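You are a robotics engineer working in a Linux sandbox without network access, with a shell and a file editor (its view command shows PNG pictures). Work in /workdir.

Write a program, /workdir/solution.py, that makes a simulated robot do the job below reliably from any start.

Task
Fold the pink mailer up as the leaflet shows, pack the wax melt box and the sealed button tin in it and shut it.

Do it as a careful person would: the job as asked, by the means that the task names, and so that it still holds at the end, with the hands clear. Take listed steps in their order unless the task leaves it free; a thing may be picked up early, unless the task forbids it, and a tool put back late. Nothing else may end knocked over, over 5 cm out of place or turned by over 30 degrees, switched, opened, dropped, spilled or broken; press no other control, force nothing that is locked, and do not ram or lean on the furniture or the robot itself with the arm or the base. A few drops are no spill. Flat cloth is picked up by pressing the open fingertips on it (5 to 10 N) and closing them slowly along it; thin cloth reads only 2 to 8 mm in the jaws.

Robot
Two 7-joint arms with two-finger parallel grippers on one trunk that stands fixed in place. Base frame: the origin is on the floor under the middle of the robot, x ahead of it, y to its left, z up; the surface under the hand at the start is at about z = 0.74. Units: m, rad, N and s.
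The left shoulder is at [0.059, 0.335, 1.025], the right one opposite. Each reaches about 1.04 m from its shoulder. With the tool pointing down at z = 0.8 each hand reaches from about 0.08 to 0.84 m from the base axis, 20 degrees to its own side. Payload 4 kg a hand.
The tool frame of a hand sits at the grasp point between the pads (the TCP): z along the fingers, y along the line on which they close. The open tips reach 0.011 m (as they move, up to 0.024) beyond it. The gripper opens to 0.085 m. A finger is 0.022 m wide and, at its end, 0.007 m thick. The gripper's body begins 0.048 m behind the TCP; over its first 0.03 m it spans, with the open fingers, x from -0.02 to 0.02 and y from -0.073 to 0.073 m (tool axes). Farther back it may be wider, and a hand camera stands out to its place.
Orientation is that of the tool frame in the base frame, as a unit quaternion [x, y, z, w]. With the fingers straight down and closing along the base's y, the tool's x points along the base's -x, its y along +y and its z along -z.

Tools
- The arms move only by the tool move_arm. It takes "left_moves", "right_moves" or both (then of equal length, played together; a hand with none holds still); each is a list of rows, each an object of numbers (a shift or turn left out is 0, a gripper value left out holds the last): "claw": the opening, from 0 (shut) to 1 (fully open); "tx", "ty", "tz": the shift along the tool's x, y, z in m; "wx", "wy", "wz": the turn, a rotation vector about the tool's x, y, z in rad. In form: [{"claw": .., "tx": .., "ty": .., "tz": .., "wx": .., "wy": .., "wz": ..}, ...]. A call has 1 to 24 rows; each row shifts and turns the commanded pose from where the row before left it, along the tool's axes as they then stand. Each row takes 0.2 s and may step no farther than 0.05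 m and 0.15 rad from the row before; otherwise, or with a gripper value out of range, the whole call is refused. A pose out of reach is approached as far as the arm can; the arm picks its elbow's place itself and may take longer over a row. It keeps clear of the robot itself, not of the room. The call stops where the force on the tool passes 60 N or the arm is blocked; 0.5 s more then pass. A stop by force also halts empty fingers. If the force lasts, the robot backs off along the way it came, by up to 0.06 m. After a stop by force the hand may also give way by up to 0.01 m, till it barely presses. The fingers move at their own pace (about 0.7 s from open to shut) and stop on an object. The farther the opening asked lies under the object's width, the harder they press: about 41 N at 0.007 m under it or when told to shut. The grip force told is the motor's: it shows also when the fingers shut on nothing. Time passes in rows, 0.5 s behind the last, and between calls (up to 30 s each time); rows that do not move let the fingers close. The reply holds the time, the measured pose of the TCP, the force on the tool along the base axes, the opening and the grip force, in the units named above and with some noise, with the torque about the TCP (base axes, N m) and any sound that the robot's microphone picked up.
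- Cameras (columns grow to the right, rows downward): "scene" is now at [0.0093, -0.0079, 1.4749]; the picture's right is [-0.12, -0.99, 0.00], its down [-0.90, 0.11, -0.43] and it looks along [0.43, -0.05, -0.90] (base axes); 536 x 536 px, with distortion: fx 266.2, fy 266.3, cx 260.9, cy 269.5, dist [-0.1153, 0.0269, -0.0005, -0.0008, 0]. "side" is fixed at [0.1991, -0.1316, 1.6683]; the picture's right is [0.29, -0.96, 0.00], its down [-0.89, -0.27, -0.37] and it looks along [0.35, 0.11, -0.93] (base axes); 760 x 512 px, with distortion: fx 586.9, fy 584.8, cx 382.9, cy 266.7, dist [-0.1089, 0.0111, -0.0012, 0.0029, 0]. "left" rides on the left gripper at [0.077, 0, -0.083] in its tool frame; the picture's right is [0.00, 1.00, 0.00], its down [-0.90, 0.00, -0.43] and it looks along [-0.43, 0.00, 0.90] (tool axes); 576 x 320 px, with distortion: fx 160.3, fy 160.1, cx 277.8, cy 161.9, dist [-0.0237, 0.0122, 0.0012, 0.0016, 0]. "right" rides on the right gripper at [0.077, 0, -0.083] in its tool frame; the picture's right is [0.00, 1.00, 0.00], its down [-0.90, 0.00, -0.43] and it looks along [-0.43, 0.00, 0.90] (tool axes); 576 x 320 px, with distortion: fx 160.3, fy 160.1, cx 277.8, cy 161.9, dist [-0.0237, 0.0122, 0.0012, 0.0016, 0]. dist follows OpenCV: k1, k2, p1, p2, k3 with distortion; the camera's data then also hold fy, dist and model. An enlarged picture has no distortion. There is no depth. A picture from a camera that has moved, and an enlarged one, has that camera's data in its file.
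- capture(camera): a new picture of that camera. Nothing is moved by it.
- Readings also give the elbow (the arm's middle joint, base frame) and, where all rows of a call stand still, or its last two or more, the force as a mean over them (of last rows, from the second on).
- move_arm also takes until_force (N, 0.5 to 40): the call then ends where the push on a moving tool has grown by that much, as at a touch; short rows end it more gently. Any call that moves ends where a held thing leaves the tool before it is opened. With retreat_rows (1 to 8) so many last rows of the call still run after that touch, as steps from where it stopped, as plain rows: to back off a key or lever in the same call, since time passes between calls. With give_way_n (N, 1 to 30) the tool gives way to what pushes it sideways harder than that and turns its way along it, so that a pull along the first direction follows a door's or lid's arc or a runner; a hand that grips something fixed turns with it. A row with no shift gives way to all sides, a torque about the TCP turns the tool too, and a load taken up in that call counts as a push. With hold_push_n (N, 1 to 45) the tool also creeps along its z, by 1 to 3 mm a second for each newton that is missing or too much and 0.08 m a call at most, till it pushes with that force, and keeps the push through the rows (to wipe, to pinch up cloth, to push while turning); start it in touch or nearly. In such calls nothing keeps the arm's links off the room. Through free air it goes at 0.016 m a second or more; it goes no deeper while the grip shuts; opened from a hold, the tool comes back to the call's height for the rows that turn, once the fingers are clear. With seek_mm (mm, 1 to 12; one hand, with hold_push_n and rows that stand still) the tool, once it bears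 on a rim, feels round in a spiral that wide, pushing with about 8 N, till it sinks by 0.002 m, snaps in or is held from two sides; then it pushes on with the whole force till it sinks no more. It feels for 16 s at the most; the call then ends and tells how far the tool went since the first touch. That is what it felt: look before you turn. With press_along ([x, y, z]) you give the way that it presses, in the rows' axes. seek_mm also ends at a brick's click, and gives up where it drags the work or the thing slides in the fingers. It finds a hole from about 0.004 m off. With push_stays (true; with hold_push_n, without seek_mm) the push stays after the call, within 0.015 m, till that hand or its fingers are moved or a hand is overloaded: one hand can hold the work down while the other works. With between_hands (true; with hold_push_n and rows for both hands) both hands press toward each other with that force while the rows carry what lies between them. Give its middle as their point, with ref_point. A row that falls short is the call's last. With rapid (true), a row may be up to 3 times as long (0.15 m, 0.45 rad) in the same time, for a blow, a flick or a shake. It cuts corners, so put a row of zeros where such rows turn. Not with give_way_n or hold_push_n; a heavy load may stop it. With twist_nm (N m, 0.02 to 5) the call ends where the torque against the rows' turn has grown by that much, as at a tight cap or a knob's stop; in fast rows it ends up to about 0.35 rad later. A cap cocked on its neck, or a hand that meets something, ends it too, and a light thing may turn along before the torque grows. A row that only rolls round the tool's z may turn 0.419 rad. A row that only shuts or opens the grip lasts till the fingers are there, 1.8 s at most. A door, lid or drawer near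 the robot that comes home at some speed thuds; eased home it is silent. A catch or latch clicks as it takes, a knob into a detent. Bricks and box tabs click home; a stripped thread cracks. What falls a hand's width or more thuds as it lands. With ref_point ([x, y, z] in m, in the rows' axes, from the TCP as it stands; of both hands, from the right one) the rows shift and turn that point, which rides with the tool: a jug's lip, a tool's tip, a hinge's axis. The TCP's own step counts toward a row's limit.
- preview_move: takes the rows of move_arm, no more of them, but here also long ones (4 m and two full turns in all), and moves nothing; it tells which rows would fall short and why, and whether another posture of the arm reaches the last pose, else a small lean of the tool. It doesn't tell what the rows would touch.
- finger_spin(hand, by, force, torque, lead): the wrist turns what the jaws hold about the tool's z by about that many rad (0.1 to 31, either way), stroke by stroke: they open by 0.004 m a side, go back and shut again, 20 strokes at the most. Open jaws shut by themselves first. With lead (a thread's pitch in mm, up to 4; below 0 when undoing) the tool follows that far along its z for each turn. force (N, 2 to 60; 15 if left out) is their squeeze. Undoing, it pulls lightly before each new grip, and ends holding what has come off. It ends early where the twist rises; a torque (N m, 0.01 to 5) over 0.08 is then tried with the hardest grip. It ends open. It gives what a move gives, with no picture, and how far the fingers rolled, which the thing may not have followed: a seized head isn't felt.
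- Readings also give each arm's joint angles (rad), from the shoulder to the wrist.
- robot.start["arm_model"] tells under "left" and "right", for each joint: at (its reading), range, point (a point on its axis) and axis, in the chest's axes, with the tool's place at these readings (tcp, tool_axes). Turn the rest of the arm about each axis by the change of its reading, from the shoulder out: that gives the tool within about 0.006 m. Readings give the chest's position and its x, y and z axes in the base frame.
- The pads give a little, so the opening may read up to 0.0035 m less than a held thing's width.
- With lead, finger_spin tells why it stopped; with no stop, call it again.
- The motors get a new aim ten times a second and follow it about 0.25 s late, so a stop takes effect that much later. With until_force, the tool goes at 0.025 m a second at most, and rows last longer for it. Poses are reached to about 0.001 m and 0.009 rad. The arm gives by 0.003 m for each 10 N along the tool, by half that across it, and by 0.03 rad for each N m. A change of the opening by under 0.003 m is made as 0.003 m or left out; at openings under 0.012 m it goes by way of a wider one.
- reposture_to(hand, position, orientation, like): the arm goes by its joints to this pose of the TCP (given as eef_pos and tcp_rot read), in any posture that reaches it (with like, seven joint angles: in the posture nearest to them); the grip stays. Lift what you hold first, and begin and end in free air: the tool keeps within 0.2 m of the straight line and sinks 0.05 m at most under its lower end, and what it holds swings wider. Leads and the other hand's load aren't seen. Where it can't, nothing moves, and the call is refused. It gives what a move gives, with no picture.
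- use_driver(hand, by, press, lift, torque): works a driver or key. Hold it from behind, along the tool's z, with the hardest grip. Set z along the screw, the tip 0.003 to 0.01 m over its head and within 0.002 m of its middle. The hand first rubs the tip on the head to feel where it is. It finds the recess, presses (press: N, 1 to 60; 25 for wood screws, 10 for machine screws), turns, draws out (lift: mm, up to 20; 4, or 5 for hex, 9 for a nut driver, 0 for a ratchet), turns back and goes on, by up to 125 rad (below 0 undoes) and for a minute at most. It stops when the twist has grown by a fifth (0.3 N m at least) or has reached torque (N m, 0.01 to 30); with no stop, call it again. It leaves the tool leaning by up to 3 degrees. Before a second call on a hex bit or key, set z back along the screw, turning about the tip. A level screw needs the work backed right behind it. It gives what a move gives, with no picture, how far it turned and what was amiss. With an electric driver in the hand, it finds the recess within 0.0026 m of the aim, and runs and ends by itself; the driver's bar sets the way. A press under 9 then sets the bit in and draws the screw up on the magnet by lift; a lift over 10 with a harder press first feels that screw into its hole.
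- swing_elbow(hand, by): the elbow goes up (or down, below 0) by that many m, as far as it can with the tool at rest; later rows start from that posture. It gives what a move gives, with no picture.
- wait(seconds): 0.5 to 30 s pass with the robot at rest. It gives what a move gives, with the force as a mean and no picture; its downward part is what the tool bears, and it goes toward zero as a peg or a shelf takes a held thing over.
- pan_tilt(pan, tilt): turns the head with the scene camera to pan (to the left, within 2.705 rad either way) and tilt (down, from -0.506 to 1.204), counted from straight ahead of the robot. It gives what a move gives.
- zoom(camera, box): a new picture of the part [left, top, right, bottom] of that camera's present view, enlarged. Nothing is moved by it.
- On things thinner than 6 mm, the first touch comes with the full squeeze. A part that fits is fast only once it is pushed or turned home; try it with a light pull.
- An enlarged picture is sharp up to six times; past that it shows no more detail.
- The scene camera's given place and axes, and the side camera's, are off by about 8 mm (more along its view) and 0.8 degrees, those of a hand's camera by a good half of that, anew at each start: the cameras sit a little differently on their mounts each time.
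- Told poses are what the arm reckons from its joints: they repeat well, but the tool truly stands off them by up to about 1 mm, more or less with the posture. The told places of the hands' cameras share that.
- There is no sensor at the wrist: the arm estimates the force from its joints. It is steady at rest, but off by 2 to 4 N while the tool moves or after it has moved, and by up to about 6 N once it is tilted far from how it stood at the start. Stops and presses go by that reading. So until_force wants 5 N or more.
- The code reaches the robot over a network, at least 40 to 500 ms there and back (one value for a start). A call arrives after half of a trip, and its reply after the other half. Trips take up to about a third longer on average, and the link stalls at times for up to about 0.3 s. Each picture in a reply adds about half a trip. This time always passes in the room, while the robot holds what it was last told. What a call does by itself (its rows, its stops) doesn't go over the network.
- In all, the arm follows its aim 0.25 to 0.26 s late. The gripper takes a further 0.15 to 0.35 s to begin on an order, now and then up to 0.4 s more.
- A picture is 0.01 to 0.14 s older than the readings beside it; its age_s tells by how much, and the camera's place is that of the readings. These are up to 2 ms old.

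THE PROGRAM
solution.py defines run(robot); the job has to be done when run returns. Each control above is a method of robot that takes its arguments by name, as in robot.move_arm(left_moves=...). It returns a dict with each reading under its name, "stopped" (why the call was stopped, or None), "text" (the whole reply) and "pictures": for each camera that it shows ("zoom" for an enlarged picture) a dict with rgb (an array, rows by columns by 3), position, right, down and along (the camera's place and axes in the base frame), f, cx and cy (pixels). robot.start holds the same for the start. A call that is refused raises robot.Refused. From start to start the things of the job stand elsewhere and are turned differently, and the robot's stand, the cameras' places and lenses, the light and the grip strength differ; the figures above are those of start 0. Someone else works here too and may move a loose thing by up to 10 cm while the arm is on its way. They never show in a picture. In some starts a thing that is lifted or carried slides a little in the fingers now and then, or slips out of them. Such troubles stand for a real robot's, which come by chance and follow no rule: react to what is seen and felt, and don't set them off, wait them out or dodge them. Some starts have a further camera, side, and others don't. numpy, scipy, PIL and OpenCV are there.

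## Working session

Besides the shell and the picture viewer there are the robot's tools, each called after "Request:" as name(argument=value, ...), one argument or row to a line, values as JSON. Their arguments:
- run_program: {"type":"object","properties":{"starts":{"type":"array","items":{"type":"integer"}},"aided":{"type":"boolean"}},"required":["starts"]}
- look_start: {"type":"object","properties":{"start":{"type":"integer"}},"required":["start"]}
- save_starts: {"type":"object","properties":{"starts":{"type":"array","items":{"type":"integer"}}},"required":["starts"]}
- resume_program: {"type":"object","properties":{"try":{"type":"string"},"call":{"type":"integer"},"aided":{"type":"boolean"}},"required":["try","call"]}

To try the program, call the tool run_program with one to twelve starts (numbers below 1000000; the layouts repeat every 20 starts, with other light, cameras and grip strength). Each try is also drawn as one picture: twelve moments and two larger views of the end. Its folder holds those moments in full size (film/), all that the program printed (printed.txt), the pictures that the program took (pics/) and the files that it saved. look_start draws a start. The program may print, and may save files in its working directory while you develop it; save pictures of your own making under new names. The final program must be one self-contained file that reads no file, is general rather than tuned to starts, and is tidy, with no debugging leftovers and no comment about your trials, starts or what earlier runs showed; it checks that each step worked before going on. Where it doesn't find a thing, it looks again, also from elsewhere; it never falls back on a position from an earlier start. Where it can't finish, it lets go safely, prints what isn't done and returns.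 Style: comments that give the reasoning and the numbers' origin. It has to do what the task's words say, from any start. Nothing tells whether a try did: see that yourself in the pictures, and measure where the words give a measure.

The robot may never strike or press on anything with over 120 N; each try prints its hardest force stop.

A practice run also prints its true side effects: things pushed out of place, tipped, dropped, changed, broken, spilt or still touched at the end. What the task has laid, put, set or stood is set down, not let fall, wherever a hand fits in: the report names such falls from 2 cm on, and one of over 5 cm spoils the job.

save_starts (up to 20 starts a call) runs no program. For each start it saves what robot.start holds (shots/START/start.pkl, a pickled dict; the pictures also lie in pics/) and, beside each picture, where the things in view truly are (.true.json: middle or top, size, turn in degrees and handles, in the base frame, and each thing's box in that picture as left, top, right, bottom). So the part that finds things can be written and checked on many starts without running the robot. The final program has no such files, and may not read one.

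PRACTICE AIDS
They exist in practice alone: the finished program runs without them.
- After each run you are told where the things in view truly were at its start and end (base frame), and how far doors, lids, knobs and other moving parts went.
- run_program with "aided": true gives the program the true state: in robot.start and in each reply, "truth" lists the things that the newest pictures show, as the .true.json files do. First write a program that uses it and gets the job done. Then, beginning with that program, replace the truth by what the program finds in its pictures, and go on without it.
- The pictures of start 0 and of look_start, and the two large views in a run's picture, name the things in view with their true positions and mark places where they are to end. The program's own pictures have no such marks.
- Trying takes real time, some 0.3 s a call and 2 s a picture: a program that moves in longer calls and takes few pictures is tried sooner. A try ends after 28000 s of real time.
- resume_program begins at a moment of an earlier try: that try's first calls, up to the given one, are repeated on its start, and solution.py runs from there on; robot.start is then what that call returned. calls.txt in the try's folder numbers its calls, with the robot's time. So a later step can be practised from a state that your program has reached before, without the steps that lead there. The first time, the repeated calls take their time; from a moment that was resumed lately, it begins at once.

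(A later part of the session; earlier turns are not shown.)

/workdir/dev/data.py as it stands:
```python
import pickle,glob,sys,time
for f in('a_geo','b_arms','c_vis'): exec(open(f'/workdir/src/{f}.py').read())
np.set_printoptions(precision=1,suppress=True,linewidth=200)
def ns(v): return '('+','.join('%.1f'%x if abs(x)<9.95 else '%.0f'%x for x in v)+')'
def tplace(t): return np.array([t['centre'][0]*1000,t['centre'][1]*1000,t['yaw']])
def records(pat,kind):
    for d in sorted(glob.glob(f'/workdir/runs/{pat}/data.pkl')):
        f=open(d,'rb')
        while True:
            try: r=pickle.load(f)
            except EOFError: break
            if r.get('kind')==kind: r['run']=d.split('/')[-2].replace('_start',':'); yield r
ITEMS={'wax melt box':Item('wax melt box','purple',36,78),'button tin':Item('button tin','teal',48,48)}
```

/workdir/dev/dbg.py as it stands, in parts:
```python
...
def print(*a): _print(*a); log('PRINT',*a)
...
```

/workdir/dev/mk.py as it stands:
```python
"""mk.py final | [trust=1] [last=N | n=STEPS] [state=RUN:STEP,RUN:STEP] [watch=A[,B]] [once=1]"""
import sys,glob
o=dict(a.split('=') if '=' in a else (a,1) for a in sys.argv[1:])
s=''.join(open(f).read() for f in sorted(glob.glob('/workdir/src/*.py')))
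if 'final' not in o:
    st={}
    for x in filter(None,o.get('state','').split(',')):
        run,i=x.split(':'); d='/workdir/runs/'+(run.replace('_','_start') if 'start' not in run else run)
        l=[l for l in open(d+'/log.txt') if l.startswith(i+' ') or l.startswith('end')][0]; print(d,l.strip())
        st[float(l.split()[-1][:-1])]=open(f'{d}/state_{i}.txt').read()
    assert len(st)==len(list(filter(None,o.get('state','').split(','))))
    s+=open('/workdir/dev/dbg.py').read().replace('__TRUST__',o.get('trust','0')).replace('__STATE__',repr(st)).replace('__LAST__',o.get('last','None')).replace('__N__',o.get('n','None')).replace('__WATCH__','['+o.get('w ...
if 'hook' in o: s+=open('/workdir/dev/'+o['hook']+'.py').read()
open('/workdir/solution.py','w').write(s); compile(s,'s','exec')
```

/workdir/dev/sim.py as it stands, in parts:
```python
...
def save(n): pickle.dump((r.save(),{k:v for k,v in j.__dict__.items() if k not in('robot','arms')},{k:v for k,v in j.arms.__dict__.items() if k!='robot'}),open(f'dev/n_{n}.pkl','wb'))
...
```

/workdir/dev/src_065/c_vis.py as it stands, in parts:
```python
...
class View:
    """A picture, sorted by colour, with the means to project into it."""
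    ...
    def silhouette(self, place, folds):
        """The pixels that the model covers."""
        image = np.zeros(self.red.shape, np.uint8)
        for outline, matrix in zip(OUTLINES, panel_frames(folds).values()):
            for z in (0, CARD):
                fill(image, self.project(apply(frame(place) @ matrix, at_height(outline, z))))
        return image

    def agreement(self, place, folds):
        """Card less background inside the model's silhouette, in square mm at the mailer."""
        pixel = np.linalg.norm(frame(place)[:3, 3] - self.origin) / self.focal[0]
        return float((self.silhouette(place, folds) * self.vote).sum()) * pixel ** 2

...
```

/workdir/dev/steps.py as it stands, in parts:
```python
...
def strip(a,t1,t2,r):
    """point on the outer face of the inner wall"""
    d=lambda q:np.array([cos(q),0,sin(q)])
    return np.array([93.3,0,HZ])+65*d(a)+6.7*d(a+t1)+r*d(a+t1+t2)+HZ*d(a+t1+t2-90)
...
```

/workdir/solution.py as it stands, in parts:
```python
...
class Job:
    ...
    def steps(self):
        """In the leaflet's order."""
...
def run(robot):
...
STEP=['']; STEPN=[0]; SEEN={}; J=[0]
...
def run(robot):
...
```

Request:
run_program(
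  starts=[6001,12011],
  aided=true,
)

```text
start 6001: the program ran to its end; ended at 110 s after 62 calls; force stops 0; side effects: none; picture: runs/069_start6001/film.png
truly, at the start (base frame, m): pink mailer middle [0.338, -0.014, 0.741], turned -67.0 degrees; wax melt box middle [0.642, 0.285, 0.748], turned -62.0 degrees; pink mailer inside top [0.342, -0.013, 0.743], turned -67.0 degrees; sealed button tin middle [0.59, -0.238, 0.748], turned -53.0 degrees; pink mailer right inner wall middle [0.414, -0.196, 0.741], turned to 0.0 degrees (shut 90.0, open 0.0); pink mailer left lid wing middle [0.453, 0.148, 0.741], turned to 0.0 degrees (shut 90.0, open 0.0); pink mailer right back ear middle [0.459, -0.087, 0.741], turned to 0.0 degrees (shut 90.0, open 0.0); pink mailer right wall top middle [0.4, -0.164, 0.741], turned to 0.0 degrees (shut 90.0, open 0.0); pink mailer right outer wall middle [0.386, -0.131, 0.741], turned to -0.0 degrees (shut 90.0, open 0.0); pink mailer right lid wing middle [0.534, -0.047, 0.741], turned to 0.0 degrees (shut 90.0, open 0.0); pink mailer left back ear middle [0.372, 0.122, 0.741], turned to 0.0 degrees (shut 90.0, open 0.0); pink mailer tuck flap middle [0.567, 0.081, 0.741], turned to -0.0 degrees (shut 90.0, open 0.0); pink mailer lid middle [0.494, 0.05, 0.741], turned to -0.0 degrees (shut 90.0, open 0.0); pink mailer right front ear middle [0.304, -0.151, 0.741], turned to -0.0 degrees (shut 90.0, open 0.0); pink mailer back wall middle [0.417, 0.018, 0.741], turned to -0.0 degrees (shut 90.0, open 0.0); blue daisy blotter middle [0.462, 0.462, 0.754], turned -90.0 degrees
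truly, at the end (base frame, m): pink mailer middle [0.409, -0.005, 0.741], turned -88.0 degrees; wax melt box middle [0.642, 0.285, 0.748], turned -62.0 degrees; pink mailer inside top [0.413, -0.005, 0.743], turned -88.0 degrees; sealed button tin middle [0.59, -0.238, 0.748], turned -53.0 degrees; pink mailer front wall middle [0.347, -0.007, 0.773], turned to 74.3 degrees (shut 90.0, open 0.0); pink mailer back wall middle [0.494, -0.002, 0.741], turned to -0.0 degrees (shut 90.0, open 0.0); pink mailer left front ear middle [0.343, 0.106, 0.771], turned to -0.8 degrees (shut 90.0, open 0.0); pink mailer right front ear middle [0.352, -0.12, 0.771], turned to -0.8 degrees (shut 90.0, open 0.0); pink mailer left outer wall middle [0.404, 0.121, 0.742], turned to 0.0 degrees (shut 90.0, open 0.0); pink mailer left back ear middle [0.488, 0.111, 0.742], turned to 0.0 degrees (shut 90.0, open 0.0); pink mailer right inner wall middle [0.416, -0.202, 0.742], turned to 0.0 degrees (shut 90.0, open 0.0); pink mailer right outer wall middle [0.413, -0.131, 0.742], turned to 0.0 degrees (shut 90.0, open 0.0); pink mailer right back ear middle [0.496, -0.115, 0.742], turned to 0.0 degrees (shut 90.0, open 0.0); pink mailer right wall top middle [0.414, -0.167, 0.742], turned to -0.0 degrees (shut 90.0, open 0.0); pink mailer lid middle [0.577, 0.001, 0.741], turned to 0.0 degrees (shut 90.0, open 0.0); pink mailer left wall top middle [0.403, 0.157, 0.742], turned to -0.0 degrees (shut 90.0, open 0.0)
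truly, parts that move: pink mailer right inner wall turns from 90 (shut) to 0 (open) degrees: 0 at the start, 0 to 0 on the way, 0 at the end; pink mailer left lid wing turns from 90 (shut) to 0 (open) degrees: 0 at the start, 0 to 0 on the way, 0 at the end; pink mailer right back ear turns from 90 (shut) to 0 (open) degrees: 0 at the start, 0 to 0 on the way, 0 at the end; pink mailer right wall top turns from 90 (shut) to 0 (open) degrees: 0 at the start, 0 to 0 on the way, -0 at the end; pink mailer right outer wall turns from 90 (shut) to 0 (open) degrees: -0 at the start, -0 to -0 on the way, 0 at the end; pink mailer right lid wing turns from 90 (shut) to 0 (open) degrees: 0 at the start, 0 to 0 on the way, 0 at the end; pink mailer left back ear turns from 90 (shut) to 0 (open) degrees: 0 at the start, 0 to 0 on the way, 0 at the end; pink mailer tuck flap turns from 90 (shut) to 0 (open) degrees: -0 at the start, -0 to -0 on the way, -0 at the end
done

start 12011: the program ran to its end; ended at 132 s after 62 calls; force stops 0; side effects: none; picture: runs/069_start12011/film.png
truly, at the start (base frame, m): pink mailer middle [0.416, 0.026, 0.741], turned -70.0 degrees; wax melt box middle [0.667, 0.277, 0.748], turned 98.0 degrees; pink mailer inside top [0.42, 0.028, 0.743], turned -70.0 degrees; sealed button tin middle [0.635, -0.232, 0.748], turned -180.0 degrees; pink mailer right inner wall middle [0.482, -0.159, 0.741], turned to 0.0 degrees (shut 90.0, open 0.0); pink mailer right wall top middle [0.47, -0.126, 0.741], turned to 0.0 degrees (shut 90.0, open 0.0); pink mailer right outer wall middle [0.458, -0.092, 0.741], turned to -0.0 degrees (shut 90.0, open 0.0); pink mailer right back ear middle [0.533, -0.052, 0.741], turned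 to 0.0 degrees (shut 90.0, open 0.0); pink mailer left lid wing middle [0.539, 0.183, 0.741], turned to 0.0 degrees (shut 90.0, open 0.0); pink mailer left back ear middle [0.457, 0.161, 0.741], turned to 0.0 degrees (shut 90.0, open 0.0); pink mailer right front ear middle [0.375, -0.108, 0.741], turned to -0.0 degrees (shut 90.0, open 0.0); pink mailer left inner wall middle [0.35, 0.212, 0.741], turned to 0.0 degrees (shut 90.0, open 0.0); pink mailer left wall top middle [0.362, 0.179, 0.741], turned to 0.0 degrees (shut 90.0, open 0.0); pink mailer left outer wall middle [0.374, 0.145, 0.741], turned to -0.0 degrees (shut 90.0, open 0.0); pink mailer right lid wing middle [0.61, -0.017, 0.741], turned to 0.0 degrees (shut 90.0, open 0.0); pink mailer lid middle [0.575, 0.083, 0.741], turned to -0.0 degrees (shut 90.0, open 0.0)
truly, at the end (base frame, m): pink mailer middle [0.44, 0.002, 0.742], turned -89.0 degrees; wax melt box middle [0.667, 0.277, 0.748], turned 98.0 degrees; pink mailer inside top [0.444, 0.002, 0.743], turned -89.0 degrees; sealed button tin middle [0.635, -0.232, 0.748], turned -180.0 degrees; pink mailer front wall middle [0.378, 0.001, 0.773], turned to 74.4 degrees (shut 90.0, open 0.0); pink mailer back wall middle [0.525, 0.004, 0.742], turned to 0.0 degrees (shut 90.0, open 0.0); pink mailer left front ear middle [0.376, 0.114, 0.771], turned to -1.0 degrees (shut 90.0, open 0.0); pink mailer right front ear middle [0.381, -0.112, 0.771], turned to -1.0 degrees (shut 90.0, open 0.0); pink mailer left outer wall middle [0.437, 0.128, 0.742], turned to 0.0 degrees (shut 90.0, open 0.0); pink mailer left back ear middle [0.521, 0.117, 0.742], turned to 0.0 degrees (shut 90.0, open 0.0); pink mailer right inner wall middle [0.444, -0.195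, 0.742], turned to 0.0 degrees (shut 90.0, open 0.0); pink mailer right outer wall middle [0.442, -0.124, 0.742], turned to 0.0 degrees (shut 90.0, open 0.0); pink mailer right back ear middle [0.526, -0.109, 0.742], turned to 0.0 degrees (shut 90.0, open 0.0); pink mailer right wall top middle [0.443, -0.16, 0.742], turned to -0.0 degrees (shut 90.0, open 0.0); pink mailer left wall top middle [0.436, 0.164, 0.742], turned to -0.0 degrees (shut 90.0, open 0.0); pink mailer lid middle [0.608, 0.006, 0.742], turned to -0.0 degrees (shut 90.0, open 0.0)
truly, parts that move: pink mailer right inner wall turns from 90 (shut) to 0 (open) degrees: 0 at the start, 0 to 0 on the way, 0 at the end; pink mailer right wall top turns from 90 (shut) to 0 (open) degrees: 0 at the start, 0 to 0 on the way, -0 at the end; pink mailer right outer wall turns from 90 (shut) to 0 (open) degrees: -0 at the start, -0 to -0 on the way, 0 at the end; pink mailer right back ear turns from 90 (shut) to 0 (open) degrees: 0 at the start, 0 to 0 on the way, 0 at the end; pink mailer left lid wing turns from 90 (shut) to 0 (open) degrees: 0 at the start, 0 to 0 on the way, 0 at the end; pink mailer left back ear turns from 90 (shut) to 0 (open) degrees: 0 at the start, 0 to 0 on the way, 0 at the end; pink mailer right front ear turns from 90 (shut) to 0 (open) degrees: -0 at the start, -3.9 to -0 on the way, -1 at the end; pink mailer left inner wall turns from 90 (shut) to 0 (open) degrees: 0 at the start, 0 to 0 on the way, 0 at the end
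done
```

```bash
cd /workdir; cat runs/069_start6001/log.txt runs/069_start12011/log.txt; sed -n 60,112p runs/068_start12011/calls.txt | tr '\n' ';'; ls runs/068_start12011/pics | grep png | head -50 | tr '\n' ' '; cat dev/h_back.py; cat dev/probe.py | head -40
```

```text
0 find the mailer and the items @0 0s
  23 wax true(642,285,-62) z8 err(1.5,-2.4,-1.0)
  23 but true(590,-238,-53) z8 err(-1.2,-0.3,-0.0)
  bench (455,0.0,-90) front 220 right -316 (3.2,-3.8,-2.9,0.6,0.2,-1.1) (-2.3,-1.6,2.3,0.2,-0.2,-0.3) (-4.1,3.5,-0.7,0.4,-0.2,0.1)
  err (0.3,-0.8,-0.5)
1 lay the blank out @23 45s
  24 wax true(642,285,-62) z8 err(1.5,-2.4,-1.0)
  24 but true(590,-238,-53) z8 err(-1.2,-0.3,-0.0)
  25 M(338,-15,-68) err(0.1,-0.9,-0.5)  
  25 drag (415,-7.5,-90)
  27 M(338,-15,-68) err(0.1,-1.0,-0.5)  
  32 M(395,-6.7,-84) err(-0.1,-0.7,-0.1) MOVED 
  32 drag (415,-7.5,-90)
  34 M(395,-6.9,-84) err(-0.1,-0.9,-0.1)  
  39 M(409,-5.9,-88) err(-0.3,-0.9,-0.1)  
2 fold the front wall @39 66s
  46 M(408,-6.0,-88) err(-0.6,-1.0,-0.2) front=1/0  
   49> lF(-1.1,5.2,42)
  62 M(408,-5.5,-88) err(-0.8,-0.5,-0.0) front=77/74  
end @62 109s
PRINT done
0 find the mailer and the items @0 0s
  23 wax true(667,277,98) z8 err(0.1,-1.7,-0.2)
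  23 but true(635,-232,-180) z8 err(-3.5,0.1,0.0)
  bench (455,0.0,-90) front 268 right -316 (9.8,-3.9,1.1,0.9,1.2,0.3) (-3.4,-2.8,-4.1,-0.0,0.4,0.1) (2.2,3.6,-3.0,0.2,0.7,0.3)
  err (-1.1,-0.3,-0.5)
1 lay the blank out @23 52s
  24 wax true(667,277,98) z8 err(-1.1,-2.4,-0.8)
  24 but true(635,-232,-180) z8 err(-3.6,0.1,0.0)
  25 M(415,26,-71) err(-1.2,-0.2,-0.5)  
  25 drag (440,0.0,-90)
  27 M(415,26,-70) err(-1.3,-0.2,-0.5)  
  32 M(437,5.6,-86) err(-1.4,-0.4,-0.3) MOVED 
  32 drag (440,0.0,-90)
  34 M(437,5.7,-86) err(-1.4,-0.3,-0.3)  
  39 M(439,0.9,-89) err(-1.1,-0.1,0.0)  
2 fold the front wall @39 80s
  46 M(439,0.3,-89) err(-1.2,-0.7,-0.1) front=0/0  
  62 M(438,1.2,-89) err(-1.8,-0.8,0.0) front=75/74  
end @62 130s
PRINT done
60 128.5 s move_arm;61 128.9 s zoom;62 129.7 s capture;63 134.2 s move_arm;64 141.7 s reposture_to;65 148.2 s move_arm;66 150.7 s move_arm;67 151.3 s zoom;68 151.9 s capture;69 153.7 s move_arm;70 155.6 s move_arm;71 157.1 s move_arm;72 159.1 s move_arm;73 161.4 s reposture_to;74 167.2 s move_arm;75 168.9 s move_arm;76 171.1 s move_arm;77 172.8 s move_arm;78 174.8 s move_arm;79 176.3 s move_arm;80 177.6 s move_arm;81 179.5 s move_arm;82 181.2 s move_arm;83 182.5 s move_arm;84 184.0 s move_arm;85 187.3 s move_arm;86 193.3 s reposture_to;87 203.7 s reposture_to;88 209.4 s move_arm;89 211.9 s move_arm;90 212.3 s zoom;91 213.1 s capture;92 214.8 s move_arm;93 215.2 s zoom;94 215.9 s capture;95 217.7 s move_arm;96 219.4 s move_arm;97 220.5 s move_arm;98 222.7 s reposture_to;99 229.2 s move_arm;100 231.0 s move_arm;101 233.1 s move_arm;102 235.6 s move_arm;103 238.1 s move_arm;104 243.9 s move_arm;105 245.0 s move_arm;106 246.4 s move_arm;107 247.8 s move_arm;108 249.1 s move_arm;109 260.0 s wait;110 261.2 s move_arm;111 262.7 s move_arm;112 264.8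 s move_arm;000_left.png 000_right.png 000_scene.png 000_side.png 005_scene.png 006_zoom.png 008_right.png 011_right.png 013_right.png 019_left.png 022_left.png 024_left.png 029_zoom.png 030_zoom.png 031_zoom.png 033_zoom.png 035_zoom.png 042_zoom.png 044_zoom.png 050_zoom.png 057_zoom.png 058_left.png 059_right.png 079_zoom.png 080_left.png 087_zoom.png 088_left.png 115_zoom.png 116_left.png 119_zoom.png 120_left.png 145_zoom.png 146_right.png 161_zoom.png 162_right.png 187_zoom.png 188_left.png 223_zoom.png 224_left.png 261_zoom.png 262_right.png 271_zoom.png 272_zoom.png 274_left.png 276_left.png 286_zoom.png 287_left.png 288_left.png 296_zoom.png 297_left.png 
import textwrap
def _t(tag):
    try: c=P.r.capture(camera='side')
    except P.Refused: c=P.r.zoom(camera='scene',box=[150,150,380,340])
    T={key(t['name']):t for t in c.get('truth') or []}; a=J[0].arms
    log('   T',tag,*[short(n)+'=%.1f'%T[n]['now'] for n in('back','front','left back ear','right back ear','lid') if n in T],'F',ns(a.force(RIGHT)),'w%.1f'%a.opening(RIGHT),'z%.0f'%(a.measured(RIGHT)[2,3]-TABLE))
_src=open('solution.py').read(); _src=_src[_src.index('    def back_wall(self'):_src.index('    def inspect_side(')]
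exec(textwrap.dedent(_src).replace('def back_wall','def _bw').replace('(8, 14, 20)','(8,14,20)').replace('if self.arms.force(RIGHT)[2] > 27','if _t(depth) or self.arms.force(RIGHT)[2] > 45').replace('self.arms.wait(10)','[(self.arms.wait(w),_t("held")) for w in (30,30)]'))
def _b(s):
    _bw(s); _t('after')
    for i in range(2): s.arms.wait(20); _t('+20')
Job.back_wall=_b
"""probe.py 'mk args' 'code': run code after restoring the state, with watch on"""
import sys,subprocess
subprocess.run(['python3','/workdir/dev/mk.py',*sys.argv[1].split()])
s=open('/workdir/solution.py').read()
code=''.join('    '+l+'\n' for l in sys.argv[2].strip('\n').split('\n'))
s=s.replace("    for i,(title,step) in list(enumerate(j.steps()))[first:LAST]:","    STEP[0]='probe'; STEPN[0]=first\n"+code+"    return\n    for i,(title,step) in list(enumerate(j.steps()))[first:LAST]:")
open('/workdir/solution.py','w').write(s); compile(s,'s','exec')
```

```bash
cd /workdir; cat > dev/probe.py <<'E'
"""probe.py 'mk args' 'code': run code after restoring the state"""
import sys,subprocess
subprocess.run(['python3','/workdir/dev/mk.py',*sys.argv[1].split()])
s=open('/workdir/solution.py').read()
code=''.join('    '+l+'\n' for l in sys.argv[2].strip('\n').split('\n'))
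k="    for i,(title,step) in list(enumerate(j.steps()))"
assert k in s
s=s.replace(k,"    STEP[0]='probe'; STEPN[0]=first\n"+code+"    return\n"+k)
open('/workdir/solution.py','w').write(s); compile(s,'s','exec')
E
python3 dev/probe.py 'state=069_6001:3' "
j.holder=LEFT; j.set_place(j.bench); j.arms.command={s:j.arms.measured(s) for s in HAND}
j.folds.update({'front':90,'back': 86, 'lid': -27, 'left back ear': -36, 'right back ear': -36})
j.measure([RIGHT],back=(0,110))
log({k:v.get('now') for k,v in P.truth.items()}); log(P.truth['pink mailer'])
"
```

```text
/workdir/runs/069_start6001 end @62 109s
```

Request:
resume_program(
  try="068_start6001",
  call=97,
  aided=true,
)

```text
start 6001: the program ran to its end; ended at 190 s after 2 calls; force stops 0; side effects: order box front is still touched; picture: runs/070_start6001/film.png
truly, at the start (base frame, m): pink mailer middle [0.338, -0.014, 0.741], turned -67.0 degrees; wax melt box middle [0.642, 0.285, 0.748], turned -62.0 degrees; pink mailer inside top [0.342, -0.013, 0.743], turned -67.0 degrees; sealed button tin middle [0.59, -0.238, 0.748], turned -53.0 degrees; pink mailer right inner wall middle [0.414, -0.196, 0.741], turned to 0.0 degrees (shut 90.0, open 0.0); pink mailer left lid wing middle [0.453, 0.148, 0.741], turned to 0.0 degrees (shut 90.0, open 0.0); pink mailer right back ear middle [0.459, -0.087, 0.741], turned to 0.0 degrees (shut 90.0, open 0.0); pink mailer right wall top middle [0.4, -0.164, 0.741], turned to 0.0 degrees (shut 90.0, open 0.0); pink mailer right outer wall middle [0.386, -0.131, 0.741], turned to -0.0 degrees (shut 90.0, open 0.0); pink mailer right lid wing middle [0.534, -0.047, 0.741], turned to 0.0 degrees (shut 90.0, open 0.0); pink mailer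 left back ear middle [0.372, 0.122, 0.741], turned to 0.0 degrees (shut 90.0, open 0.0); pink mailer tuck flap middle [0.567, 0.081, 0.741], turned to -0.0 degrees (shut 90.0, open 0.0); pink mailer lid middle [0.494, 0.05, 0.741], turned to -0.0 degrees (shut 90.0, open 0.0); pink mailer right front ear middle [0.304, -0.151, 0.741], turned to -0.0 degrees (shut 90.0, open 0.0); pink mailer back wall middle [0.417, 0.018, 0.741], turned to -0.0 degrees (shut 90.0, open 0.0); blue daisy blotter middle [0.462, 0.462, 0.754], turned -90.0 degrees
truly, at the end (base frame, m): pink mailer middle [0.456, 0.002, 0.742], turned -90.0 degrees; wax melt box middle [0.642, 0.285, 0.748], turned -62.0 degrees; pink mailer inside top [0.46, 0.002, 0.743], turned -90.0 degrees; sealed button tin middle [0.59, -0.238, 0.748], turned -53.0 degrees; pink mailer front wall middle [0.404, 0.002, 0.774], turned to 89.6 degrees (shut 90.0, open 0.0); pink mailer left front ear middle [0.403, 0.115, 0.773], turned to -1.0 degrees (shut 90.0, open 0.0); pink mailer right wall top middle [0.456, -0.16, 0.742], turned to -0.0 degrees (shut 90.0, open 0.0); pink mailer right inner wall middle [0.456, -0.195, 0.742], turned to 0.0 degrees (shut 90.0, open 0.0); pink mailer right front ear middle [0.403, -0.111, 0.773], turned to -0.8 degrees (shut 90.0, open 0.0); pink mailer right outer wall middle [0.456, -0.124, 0.742], turned to 0.2 degrees (shut 90.0, open 0.0); pink mailer right lid wing middle [0.536, -0.104, 0.85], turned to 0.8 degrees (shut 90.0, open 0.0); pink mailer back wall middle [0.51, 0.002, 0.774], turned to 88.7 degrees (shut 90.0, open 0.0); pink mailer right back ear middle [0.525, -0.105, 0.772], turned to -40.9 degrees (shut 90.0, open 0.0); pink mailer left outer wall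 middle [0.457, 0.128, 0.742], turned to 0.1 degrees (shut 90.0, open 0.0); pink mailer left back ear middle [0.525, 0.109, 0.772], turned to -40.9 degrees (shut 90.0, open 0.0); pink mailer lid middle [0.537, 0.002, 0.85], turned to -29.2 degrees (shut 90.0, open 0.0)
truly, parts that move: pink mailer right inner wall turns from 90 (shut) to 0 (open) degrees: 0 at the start, 0 to 0 on the way, 0 at the end; pink mailer left lid wing turns from 90 (shut) to 0 (open) degrees: 0 at the start, 0 to 1.4 on the way, 1.4 at the end; pink mailer right back ear turns from 90 (shut) to 0 (open) degrees: 0 at the start, -73.5 to 0.1 on the way, -40.9 at the end; pink mailer right wall top turns from 90 (shut) to 0 (open) degrees: 0 at the start, 0 to 0 on the way, -0 at the end; pink mailer right outer wall turns from 90 (shut) to 0 (open) degrees: -0 at the start, -0 to 0.3 on the way, 0.2 at the end; pink mailer right lid wing turns from 90 (shut) to 0 (open) degrees: 0 at the start, 0 to 5.2 on the way, 0.8 at the end; pink mailer left back ear turns from 90 (shut) to 0 (open) degrees: 0 at the start, -40.9 to 1.4 on the way, -40.9 at the end; pink mailer tuck flap turns from 90 (shut) to 0 (open) degrees: -0 at the start, -0 to -0 on the way, -0 at the end
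```

```bash
cd /workdir; cat runs/070_start6001/log.txt; python3 - <<'E'
exec(open('/workdir/dev/data.py').read())
for r in records('070*','measure'):
    views=[View(*a) for a in r['views']]; place,folds=r['before']
    for a in range(0,111,8):
        print(a,[round(v.agreement(place,{**folds,'back':a})) for v in views])
    ims=[]
    for v,arg in zip(views,r['views']):
        im=arg[0]['rgb'].copy(); c=np.zeros_like(im); c[v.vote>0]=(255,100,150); c[v.vote<0]=(60,90,160)
        for a,col in((86,(0,255,0)),(60,(255,255,0))):
            s=v.silhouette(place,{**folds,'back':a}); cv2.drawContours(c,cv2.findContours(s,cv2.RETR_LIST,cv2.CHAIN_APPROX_NONE)[0],-1,col,1)
        x=np.hstack([im,c]); ims.append(cv2.resize(x,(1400,int(x.shape[0]*1400/x.shape[1]))))
    cv2.imwrite('dev/v.png',np.vstack(ims)[:,:,::-1])
E
```

```text
  64 M(456,1.5,-90) err(0.3,-0.5,-0.3) back=30/89 lid-29  
{'pink mailer': None, 'wax melt box': None, 'inside': None, 'button tin': None, 'front': 89.7, 'left front ear': -1.0, 'right top': -0.0, 'right inner': 0.0, 'right front ear': -0.8, 'right outer': 0.2, 'right wing': 0.8, 'back': 88.7, 'right back ear': -40.9, 'left outer': 0.1, 'left back ear': -40.9, 'lid': -29.2}
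{'name': 'pink mailer', 'centre': [0.456, 0.002, 0.742], 'size': [0.186, 0.105, 0.003], 'yaw': -90.0, 'tilt': 0, 'foot_top_z': [0.74, 0.743]}
0 [41030, 58449]
8 [45167, 64818]
16 [49308, 72993]
24 [53281, 80550]
32 [56687, 93792]
40 [58726, 105964]
48 [59819, 106384]
56 [59621, 105977]
64 [59728, 105510]
72 [60463, 104148]
80 [61915, 101546]
88 [63385, 100552]
96 [59608, 87533]
104 [54227, 71584]
```

View /workdir/dev/v.png

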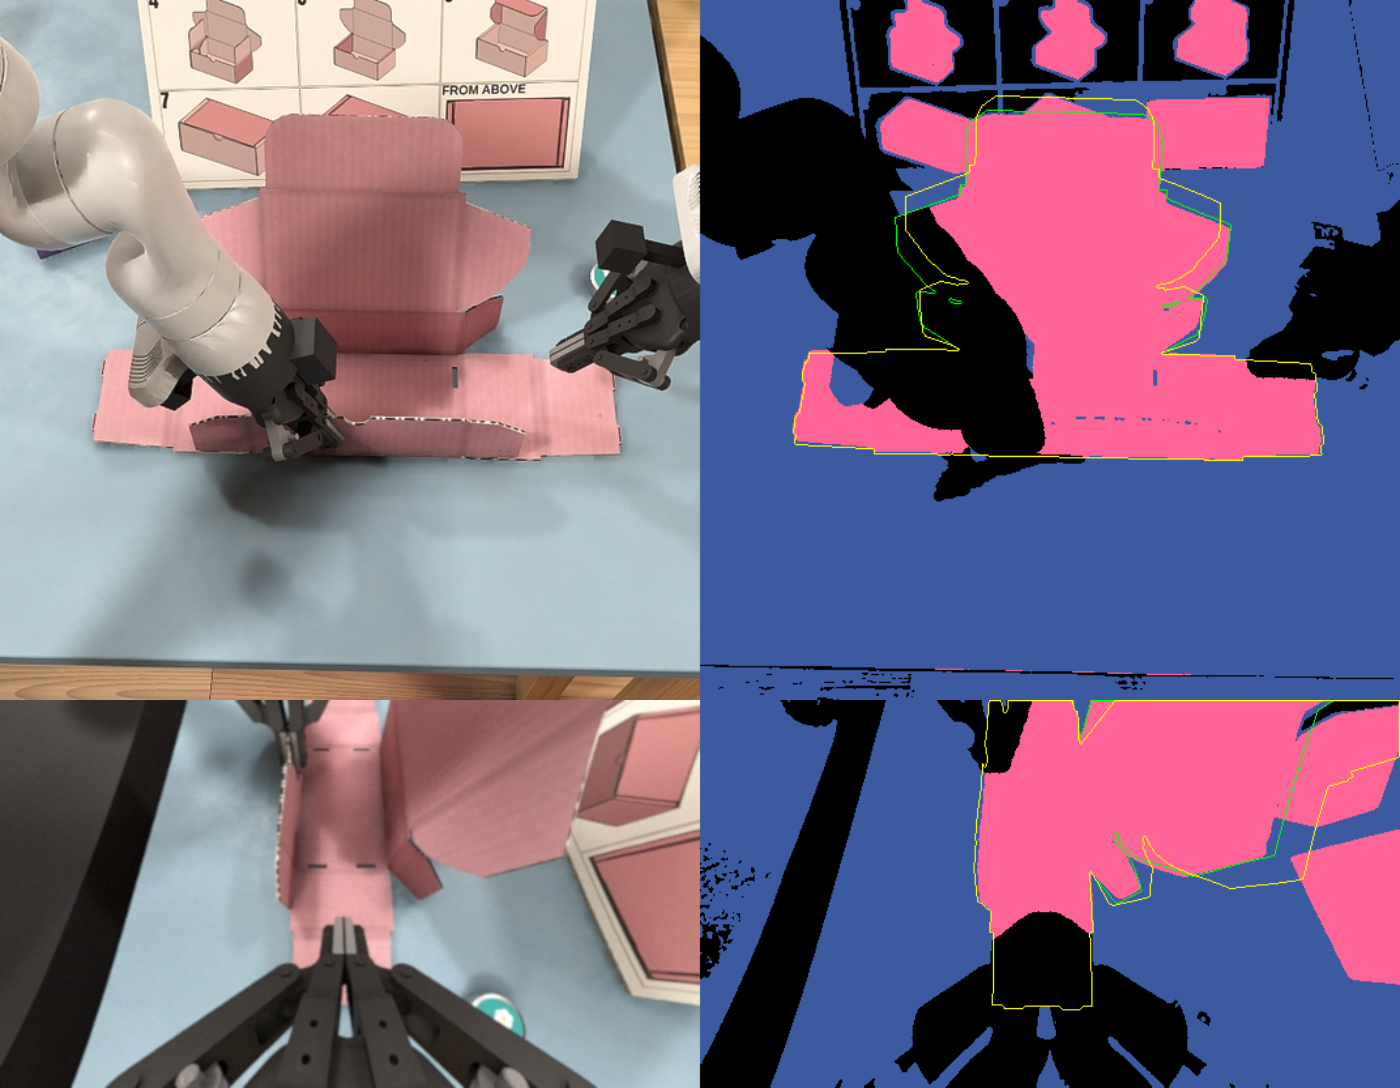

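```bash
cd /workdir; python3 dev/probe.py 'state=069_12011:3' "
c=P.zoom(camera='scene',box=[150,120,400,340]); P.capture(camera='right'); P.capture(camera='left')
log({k:v.get('now') for k,v in P.truth.items()}); log(P.truth['pink mailer']); log(robot.start['text'])
"
```

```text
/workdir/runs/069_start12011 end @62 130s
```

Request:
resume_program(
  try="068_start12011",
  call=78,
  aided=true,
)

```text
start 12011: the program ran to its end; ended at 177 s after 3 calls; force stops 0; side effects: order box front is still touched; picture: runs/071_start12011/film.png
truly, at the start (base frame, m): pink mailer middle [0.416, 0.026, 0.741], turned -70.0 degrees; wax melt box middle [0.667, 0.277, 0.748], turned 98.0 degrees; pink mailer inside top [0.42, 0.028, 0.743], turned -70.0 degrees; sealed button tin middle [0.635, -0.232, 0.748], turned -180.0 degrees; pink mailer right inner wall middle [0.482, -0.159, 0.741], turned to 0.0 degrees (shut 90.0, open 0.0); pink mailer right wall top middle [0.47, -0.126, 0.741], turned to 0.0 degrees (shut 90.0, open 0.0); pink mailer right outer wall middle [0.458, -0.092, 0.741], turned to -0.0 degrees (shut 90.0, open 0.0); pink mailer right back ear middle [0.533, -0.052, 0.741], turned to 0.0 degrees (shut 90.0, open 0.0); pink mailer left lid wing middle [0.539, 0.183, 0.741], turned to 0.0 degrees (shut 90.0, open 0.0); pink mailer left back ear middle [0.457, 0.161, 0.741], turned to 0.0 degrees (shut 90.0, open 0.0); pink mailer right front ear middle [0.375, -0.108, 0.741], turned to -0.0 degrees (shut 90.0, open 0.0); pink mailer left inner wall middle [0.35, 0.212, 0.741], turned to 0.0 degrees (shut 90.0, open 0.0); pink mailer left wall top middle [0.362, 0.179, 0.741], turned to 0.0 degrees (shut 90.0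, open 0.0); pink mailer left outer wall middle [0.374, 0.145, 0.741], turned to -0.0 degrees (shut 90.0, open 0.0); pink mailer right lid wing middle [0.61, -0.017, 0.741], turned to 0.0 degrees (shut 90.0, open 0.0); pink mailer lid middle [0.575, 0.083, 0.741], turned to -0.0 degrees (shut 90.0, open 0.0)
truly, at the end (base frame, m): pink mailer middle [0.438, 0.017, 0.758], turned -87.0 degrees; wax melt box middle [0.667, 0.277, 0.748], turned 98.0 degrees; pink mailer inside top [0.442, 0.017, 0.76], turned -87.0 degrees; sealed button tin middle [0.635, -0.232, 0.748], turned -180.0 degrees; pink mailer front wall middle [0.381, 0.017, 0.792], turned to 80.1 degrees (shut 90.0, open 0.0); pink mailer right lid wing middle [0.611, -0.081, 0.765], turned to 0.7 degrees (shut 90.0, open 0.0); pink mailer left front ear middle [0.375, 0.13, 0.779], turned to -1.2 degrees (shut 90.0, open 0.0); pink mailer right back ear middle [0.526, -0.092, 0.767], turned to 0.1 degrees (shut 90.0, open 0.0); pink mailer lid middle [0.606, 0.024, 0.754], turned to 0.4 degrees (shut 90.0, open 0.0); pink mailer left outer wall middle [0.432, 0.142, 0.747], turned to 1.9 degrees (shut 90.0, open 0.0); pink mailer tuck flap middle [0.685, 0.028, 0.752], turned to -0.0 degrees (shut 90.0, open 0.0); pink mailer right front ear middle [0.386, -0.095, 0.802], turned to -1.2 degrees (shut 90.0, open 0.0); pink mailer back wall middle [0.523, 0.02, 0.756], turned to 0.4 degrees (shut 90.0, open 0.0); pink mailer left wall top middle [0.43, 0.178, 0.744], turned to 1.5 degrees (shut 90.0, open 0.0); pink mailer right outer wall middle [0.444, -0.109, 0.771], turned to -0.0 degrees (shut 90.0, open 0.0); pink mailer left back ear middle [0.516, 0.133, 0.745], turned to 1.4 degrees (shut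 90.0, open 0.0)
truly, parts that move: pink mailer right inner wall turns from 90 (shut) to 0 (open) degrees: 0 at the start, 0 to 0.3 on the way, 0.3 at the end; pink mailer right wall top turns from 90 (shut) to 0 (open) degrees: 0 at the start, 0 to 0.2 on the way, 0.2 at the end; pink mailer right outer wall turns from 90 (shut) to 0 (open) degrees: -0 at the start, -0 to 0.1 on the way, -0 at the end; pink mailer right back ear turns from 90 (shut) to 0 (open) degrees: 0 at the start, 0 to 0.1 on the way, 0.1 at the end; pink mailer left lid wing turns from 90 (shut) to 0 (open) degrees: 0 at the start, 0 to 0 on the way, 0 at the end; pink mailer left back ear turns from 90 (shut) to 0 (open) degrees: 0 at the start, 0 to 1.4 on the way, 1.4 at the end; pink mailer right front ear turns from 90 (shut) to 0 (open) degrees: -0 at the start, -2.3 to -0 on the way, -1.2 at the end; pink mailer left inner wall turns from 90 (shut) to 0 (open) degrees: 0 at the start, 0 to 0 on the way, 0 at the end
```

```bash
cd /workdir; cat runs/071_start12011/log.txt | cut -c1-900; ls runs/071_start12011/pics; cat > dev/mo.py <<'E'
from PIL import Image
def mont(files,out='/workdir/dev/v.png',cols=3,w=620):
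    ims=[Image.open(f).convert('RGB') for f in files]
    ims=[i.resize((w,int(i.height*w/i.width))) for i in ims]
    rows=[ims[i:i+cols] for i in range(0,len(ims),cols)]
    H=sum(max(i.height for i in r) for r in rows)
    M=Image.new('RGB',(w*cols,H)); y=0
    for r in rows:
        for k,i in enumerate(r): M.paste(i,(k*w,y))
        y+=max(i.height for i in r)
    M.save(out)
E
python3 - <<'E'
import glob
exec(open('/workdir/dev/mo.py').read())
f=sorted(glob.glob('/workdir/runs/071_start12011/pics/*.png'))
print(f); mont(f[-3:]+['/workdir/runs/068_start12011/pics/%s.png'%n for n in('087_zoom','088_left','115_zoom')])
E
```

```text
{'pink mailer': None, 'wax melt box': None, 'inside': None, 'button tin': None, 'front': 80.1, 'right wing': 0.7, 'left front ear': -1.2, 'right back ear': 0.1, 'lid': 0.4, 'left outer': 1.9, 'flap': -0.0, 'right front ear': -1.2, 'back': 0.4, 'left top': 1.5, 'right outer': -0.0, 'left back ear': 1.4}
{'name': 'pink mailer', 'centre': [0.438, 0.017, 0.758], 'size': [0.186, 0.105, 0.003], 'yaw': -87.0, 'tilt': 6, 'foot_top_z': [0.746, 0.771]}
time_s: 174.8
left_eef_pos: [0.3755, 0.0513, 0.8139]
left_tcp_rot: [0.654, 0.659, -0.204, 0.311]
left_ft_force: [0.8, -1.5, 1.6]
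left_mean force: [1.13, -1.4, 1.62]
left_torque: [0.61, -0.02, 0.07]
left_opening: 0.0027
left_finger_force: 30.4
left_joint angles: [-0.431, 1.011, -1.002, 2.389, -0.305, -0.29, -1.403]
left_elbow: [0.378, 0.485, 1.2531]
right_eef_pos: [0.6126, -0.0861, 0.8068]
right_tcp_rot: [0.808, 0.008, -0.006, -0.588]
right_ft_force: [0.0, 1.5, -2.1]
right_mean force: [0.07, 1.4, -2.13]
right_torque: [0.12, 0.41, -0.25]
right_opening: 0.0
right_finger_force: 26.2
right_joint angles: [-0.534, 1.468, -0.923, 1.346, -0.389, 0.85, 0.525]
right_elbow: [0.416, -0.5489, 1.073]
right joints allow a turn about the tool's z of: [4.014, -3.491]
chest position: [0.0, 0.0, 1.0248]
chest axes: [[1.0, 0.0, 0.0], [0.0, 1.0, 0.0], [0.0, 0.0, 1.0]]
head pan, tilt: [0.0, 1.098]
102_zoom.json
102_zoom.png
103_right.json
103_right.png
104_left.json
104_left.png
['/workdir/runs/071_start12011/pics/102_zoom.png', '/workdir/runs/071_start12011/pics/103_right.png', '/workdir/runs/071_start12011/pics/104_left.png']
```

View /workdir/dev/v.png

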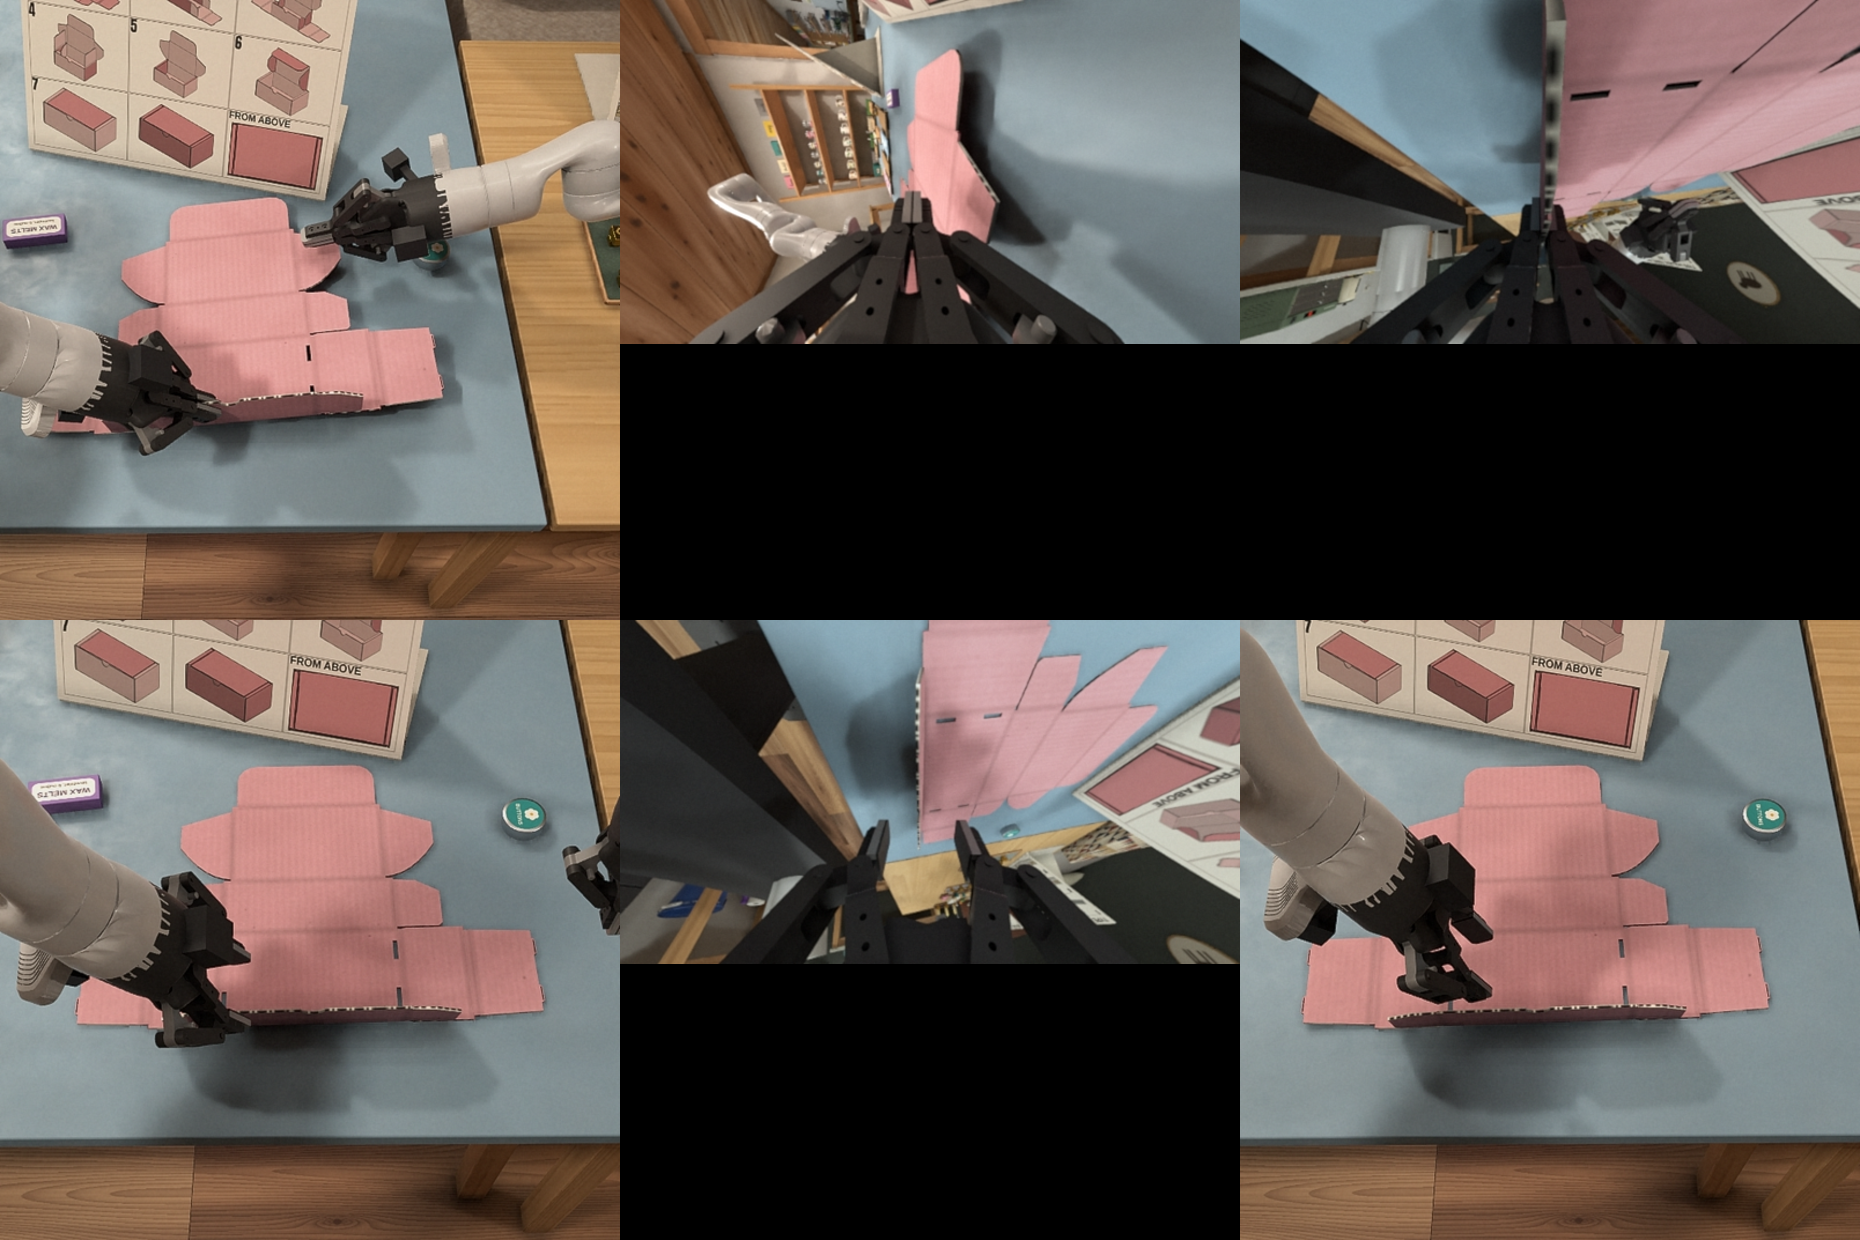

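```bash
cd /workdir; ls -d runs/*/data.pkl | sed 's/runs\///; s/_start.*//' | uniq -c | tr '\n' ' '; du -shc runs/*/data.pkl | tail -1; cat /tmp/cmp.py; python3 - <<'E'
exec(open('/workdir/dev/data.py').read())
from collections import Counter
c=Counter()
for r in records('0[4-7]*','measure'):
    c[(r['step'],tuple(r['ranges']),len(r['views']))]+=1
for k,v in sorted(c.items()): print(v,k)
E
```

```text
      6 033       4 035       3 036       1 037       1 038       3 041       1 042      12 043       1 044       1 045      12 046      12 047      12 048      12 049       1 050       1 051       1 052       1 053       1 054       1 055       1 056      12 057       3 058       2 069       1 070 3.5G	total
import os; os.environ['OMP_NUM_THREADS']=os.environ['OPENBLAS_NUM_THREADS']='1'
import sys,pickle,glob,time,numpy as np,cv2
cv2.setNumThreads(1)
from multiprocessing import Pool
def env(vis):
    g={}
    for f in('/workdir/src/a_geo.py','/workdir/src/b_arms.py',vis,'/workdir/src/d_job.py'): exec(open(f).read(),g)
    return g
G={'old':env('/workdir/dev/src_059/c_vis.py'),'new':env('/workdir/src/c_vis.py')}
def recs(d):
    f=open(d,'rb')
    while True:
        try: r=pickle.load(f)
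        except EOFError: return
        if r.get('kind')=='measure': yield r
def burn(pic,target):
    if not target: return pic
    rgb=pic['rgb'].astype(np.float32); b=cv2.GaussianBlur(rgb,(0,0),1)
    t=(b[...,2]-b[...,0]>20)&(b[...,2]-b[...,0]<60)&(b[...,1]>80)
    g=target/np.percentile(b[...,1][t],70)
    return {**pic,'rgb':np.clip(rgb*max(g,1),0,255).astype(np.uint8)}
def work(a):
    d,mode=a; out=[]
    for r in recs(d):
        pics=[(burn(v[0],255*((mode=='scene' and i==0) or (mode=='hand' and i>0))),*v[1:]) for i,v in enumerate(r['views'])]
        if mode=='hand' and len(pics)==1: continue
        row=[]
        for k,g in G.items():
            j=g['Job'].__new__(g['Job']); j.arms=type('A',(),{})(); j.place,j.folds=r['before'][0].copy(),dict(r['before'][1]); j.holder=r['holder']
            vs=[g['View'](*a) for a in pics]; it=iter(vs[1:]); j.scene_view=lambda:vs[0]; j.hand_view=lambda s:next(it); e=0
            try: j.measure([0]*(len(vs)-1),**r['ranges'])
            except g['Failed']: e=1
            T=r['truth']; t=T['pink mailer']; dd=j.place-(t['centre'][0]*1000,t['centre'][1]*1000,t['yaw']); dd[2]=g['wrap'](dd[2])
            row.append((e,np.hypot(*dd[:2]),abs(dd[2]),{n:(j.folds[n],T[n]['now'] if n in r['fresh'] else np.nan) for n in r['ranges']}))
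        out.append((d.split('/')[-2],r['call'],r['step'],mode,row))
    return out
if __name__=='__main__':
    ds=[f'/workdir/runs/057_start{s}/data.pkl' for s in sys.argv[1].split(',')]
    with Pool(2) as p: R=sum(p.map(work,[(d,m) for m in sys.argv[2].split(',') for d in ds],1),[])
    pickle.dump(R,open('/tmp/cmp.pkl','wb'))
    for mode in sys.argv[2].split(','):
        for i,k in enumerate(G):
            rows=[r[4][i] for r in R if r[3]==mode]
            a=np.array([abs(x-y) for r in rows for x,y in r[3].values()]); a=a[a==a]
            print(mode,k,len(rows),'failed',sum(r[0] for r in rows),'place',np.percentile([r[1] for r in rows if not r[0]],[50,90,100]).round(1),'angles',np.percentile(a,[50,90,100]).round(1),'>12:',(a>12).sum())
    for r in R:
        n=r[4][1]; o=r[4][0]
        if n[0] or n[1]>4 or any(abs(x-y)>12 for x,y in n[3].values()): print(*r[:4],n[0],'%.1f/%.1f'%(n[1],o[1]),*['%s %.0f (old %.0f) true %.0f'%(k,v[0],o[3][k][0],v[1]) for k,v in n[3].items() if abs(v[0]-v[1])>12])
79 ('crease the flap', (), 2)
40 ('crease the flap', ('flap',), 2)
26 ('crease the flap', ('lid',), 2)
29 ('crease the flap', ('lid', 'flap'), 2)
82 ('fold the back wall', (), 2)
74 ('fold the back wall', ('back',), 2)
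87 ('fold the front wall', ('front',), 2)
87 ('fold the front wall', ('front',), 3)
2 ('fold the left ears', (), 2)
74 ('fold the left ears', ('back', 'left back ear', 'left front ear'), 2)
10 ('fold the left wing', (), 2)
12 ('fold the left wing', ('flap', 'left wing'), 2)
22 ('fold the left wing', ('left wing',), 2)
72 ('fold the right ears', ('back', 'right back ear', 'right front ear'), 2)
12 ('fold the right wing', ('flap', 'right wing'), 2)
12 ('fold the right wing', ('right wing',), 2)
3 ('fold the wings', (), 2)
6 ('fold the wings', ('lid',), 2)
43 ('fold the wings', ('lid', 'left wing'), 2)
46 ('fold the wings', ('lid', 'right wing'), 2)
392 ('lay the blank out', (), 1)
6 ('lock the left wall', (), 2)
79 ('lock the left wall', ('back', 'left outer'), 2)
1 ('lock the right wall', (), 2)
1 ('lock the right wall', ('back', 'right back ear', 'right front ear'), 2)
71 ('lock the right wall', ('back', 'right outer'), 2)
80 ('pack the button tin', (), 1)
70 ('pack the button tin', (), 2)
84 ('pack the wax melt box', (), 1)
147 ('pack the wax melt box', (), 2)
1 ('probe', ('back',), 2)
26 ('shut the lid', (), 2)
24 ('shut the lid', ('lid',), 2)
27 ('shut the lid', ('lid',), 3)
18 ('shut the lid', ('lid', 'flap'), 2)
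94 ('shut the lid', ('lid', 'flap'), 3)
```

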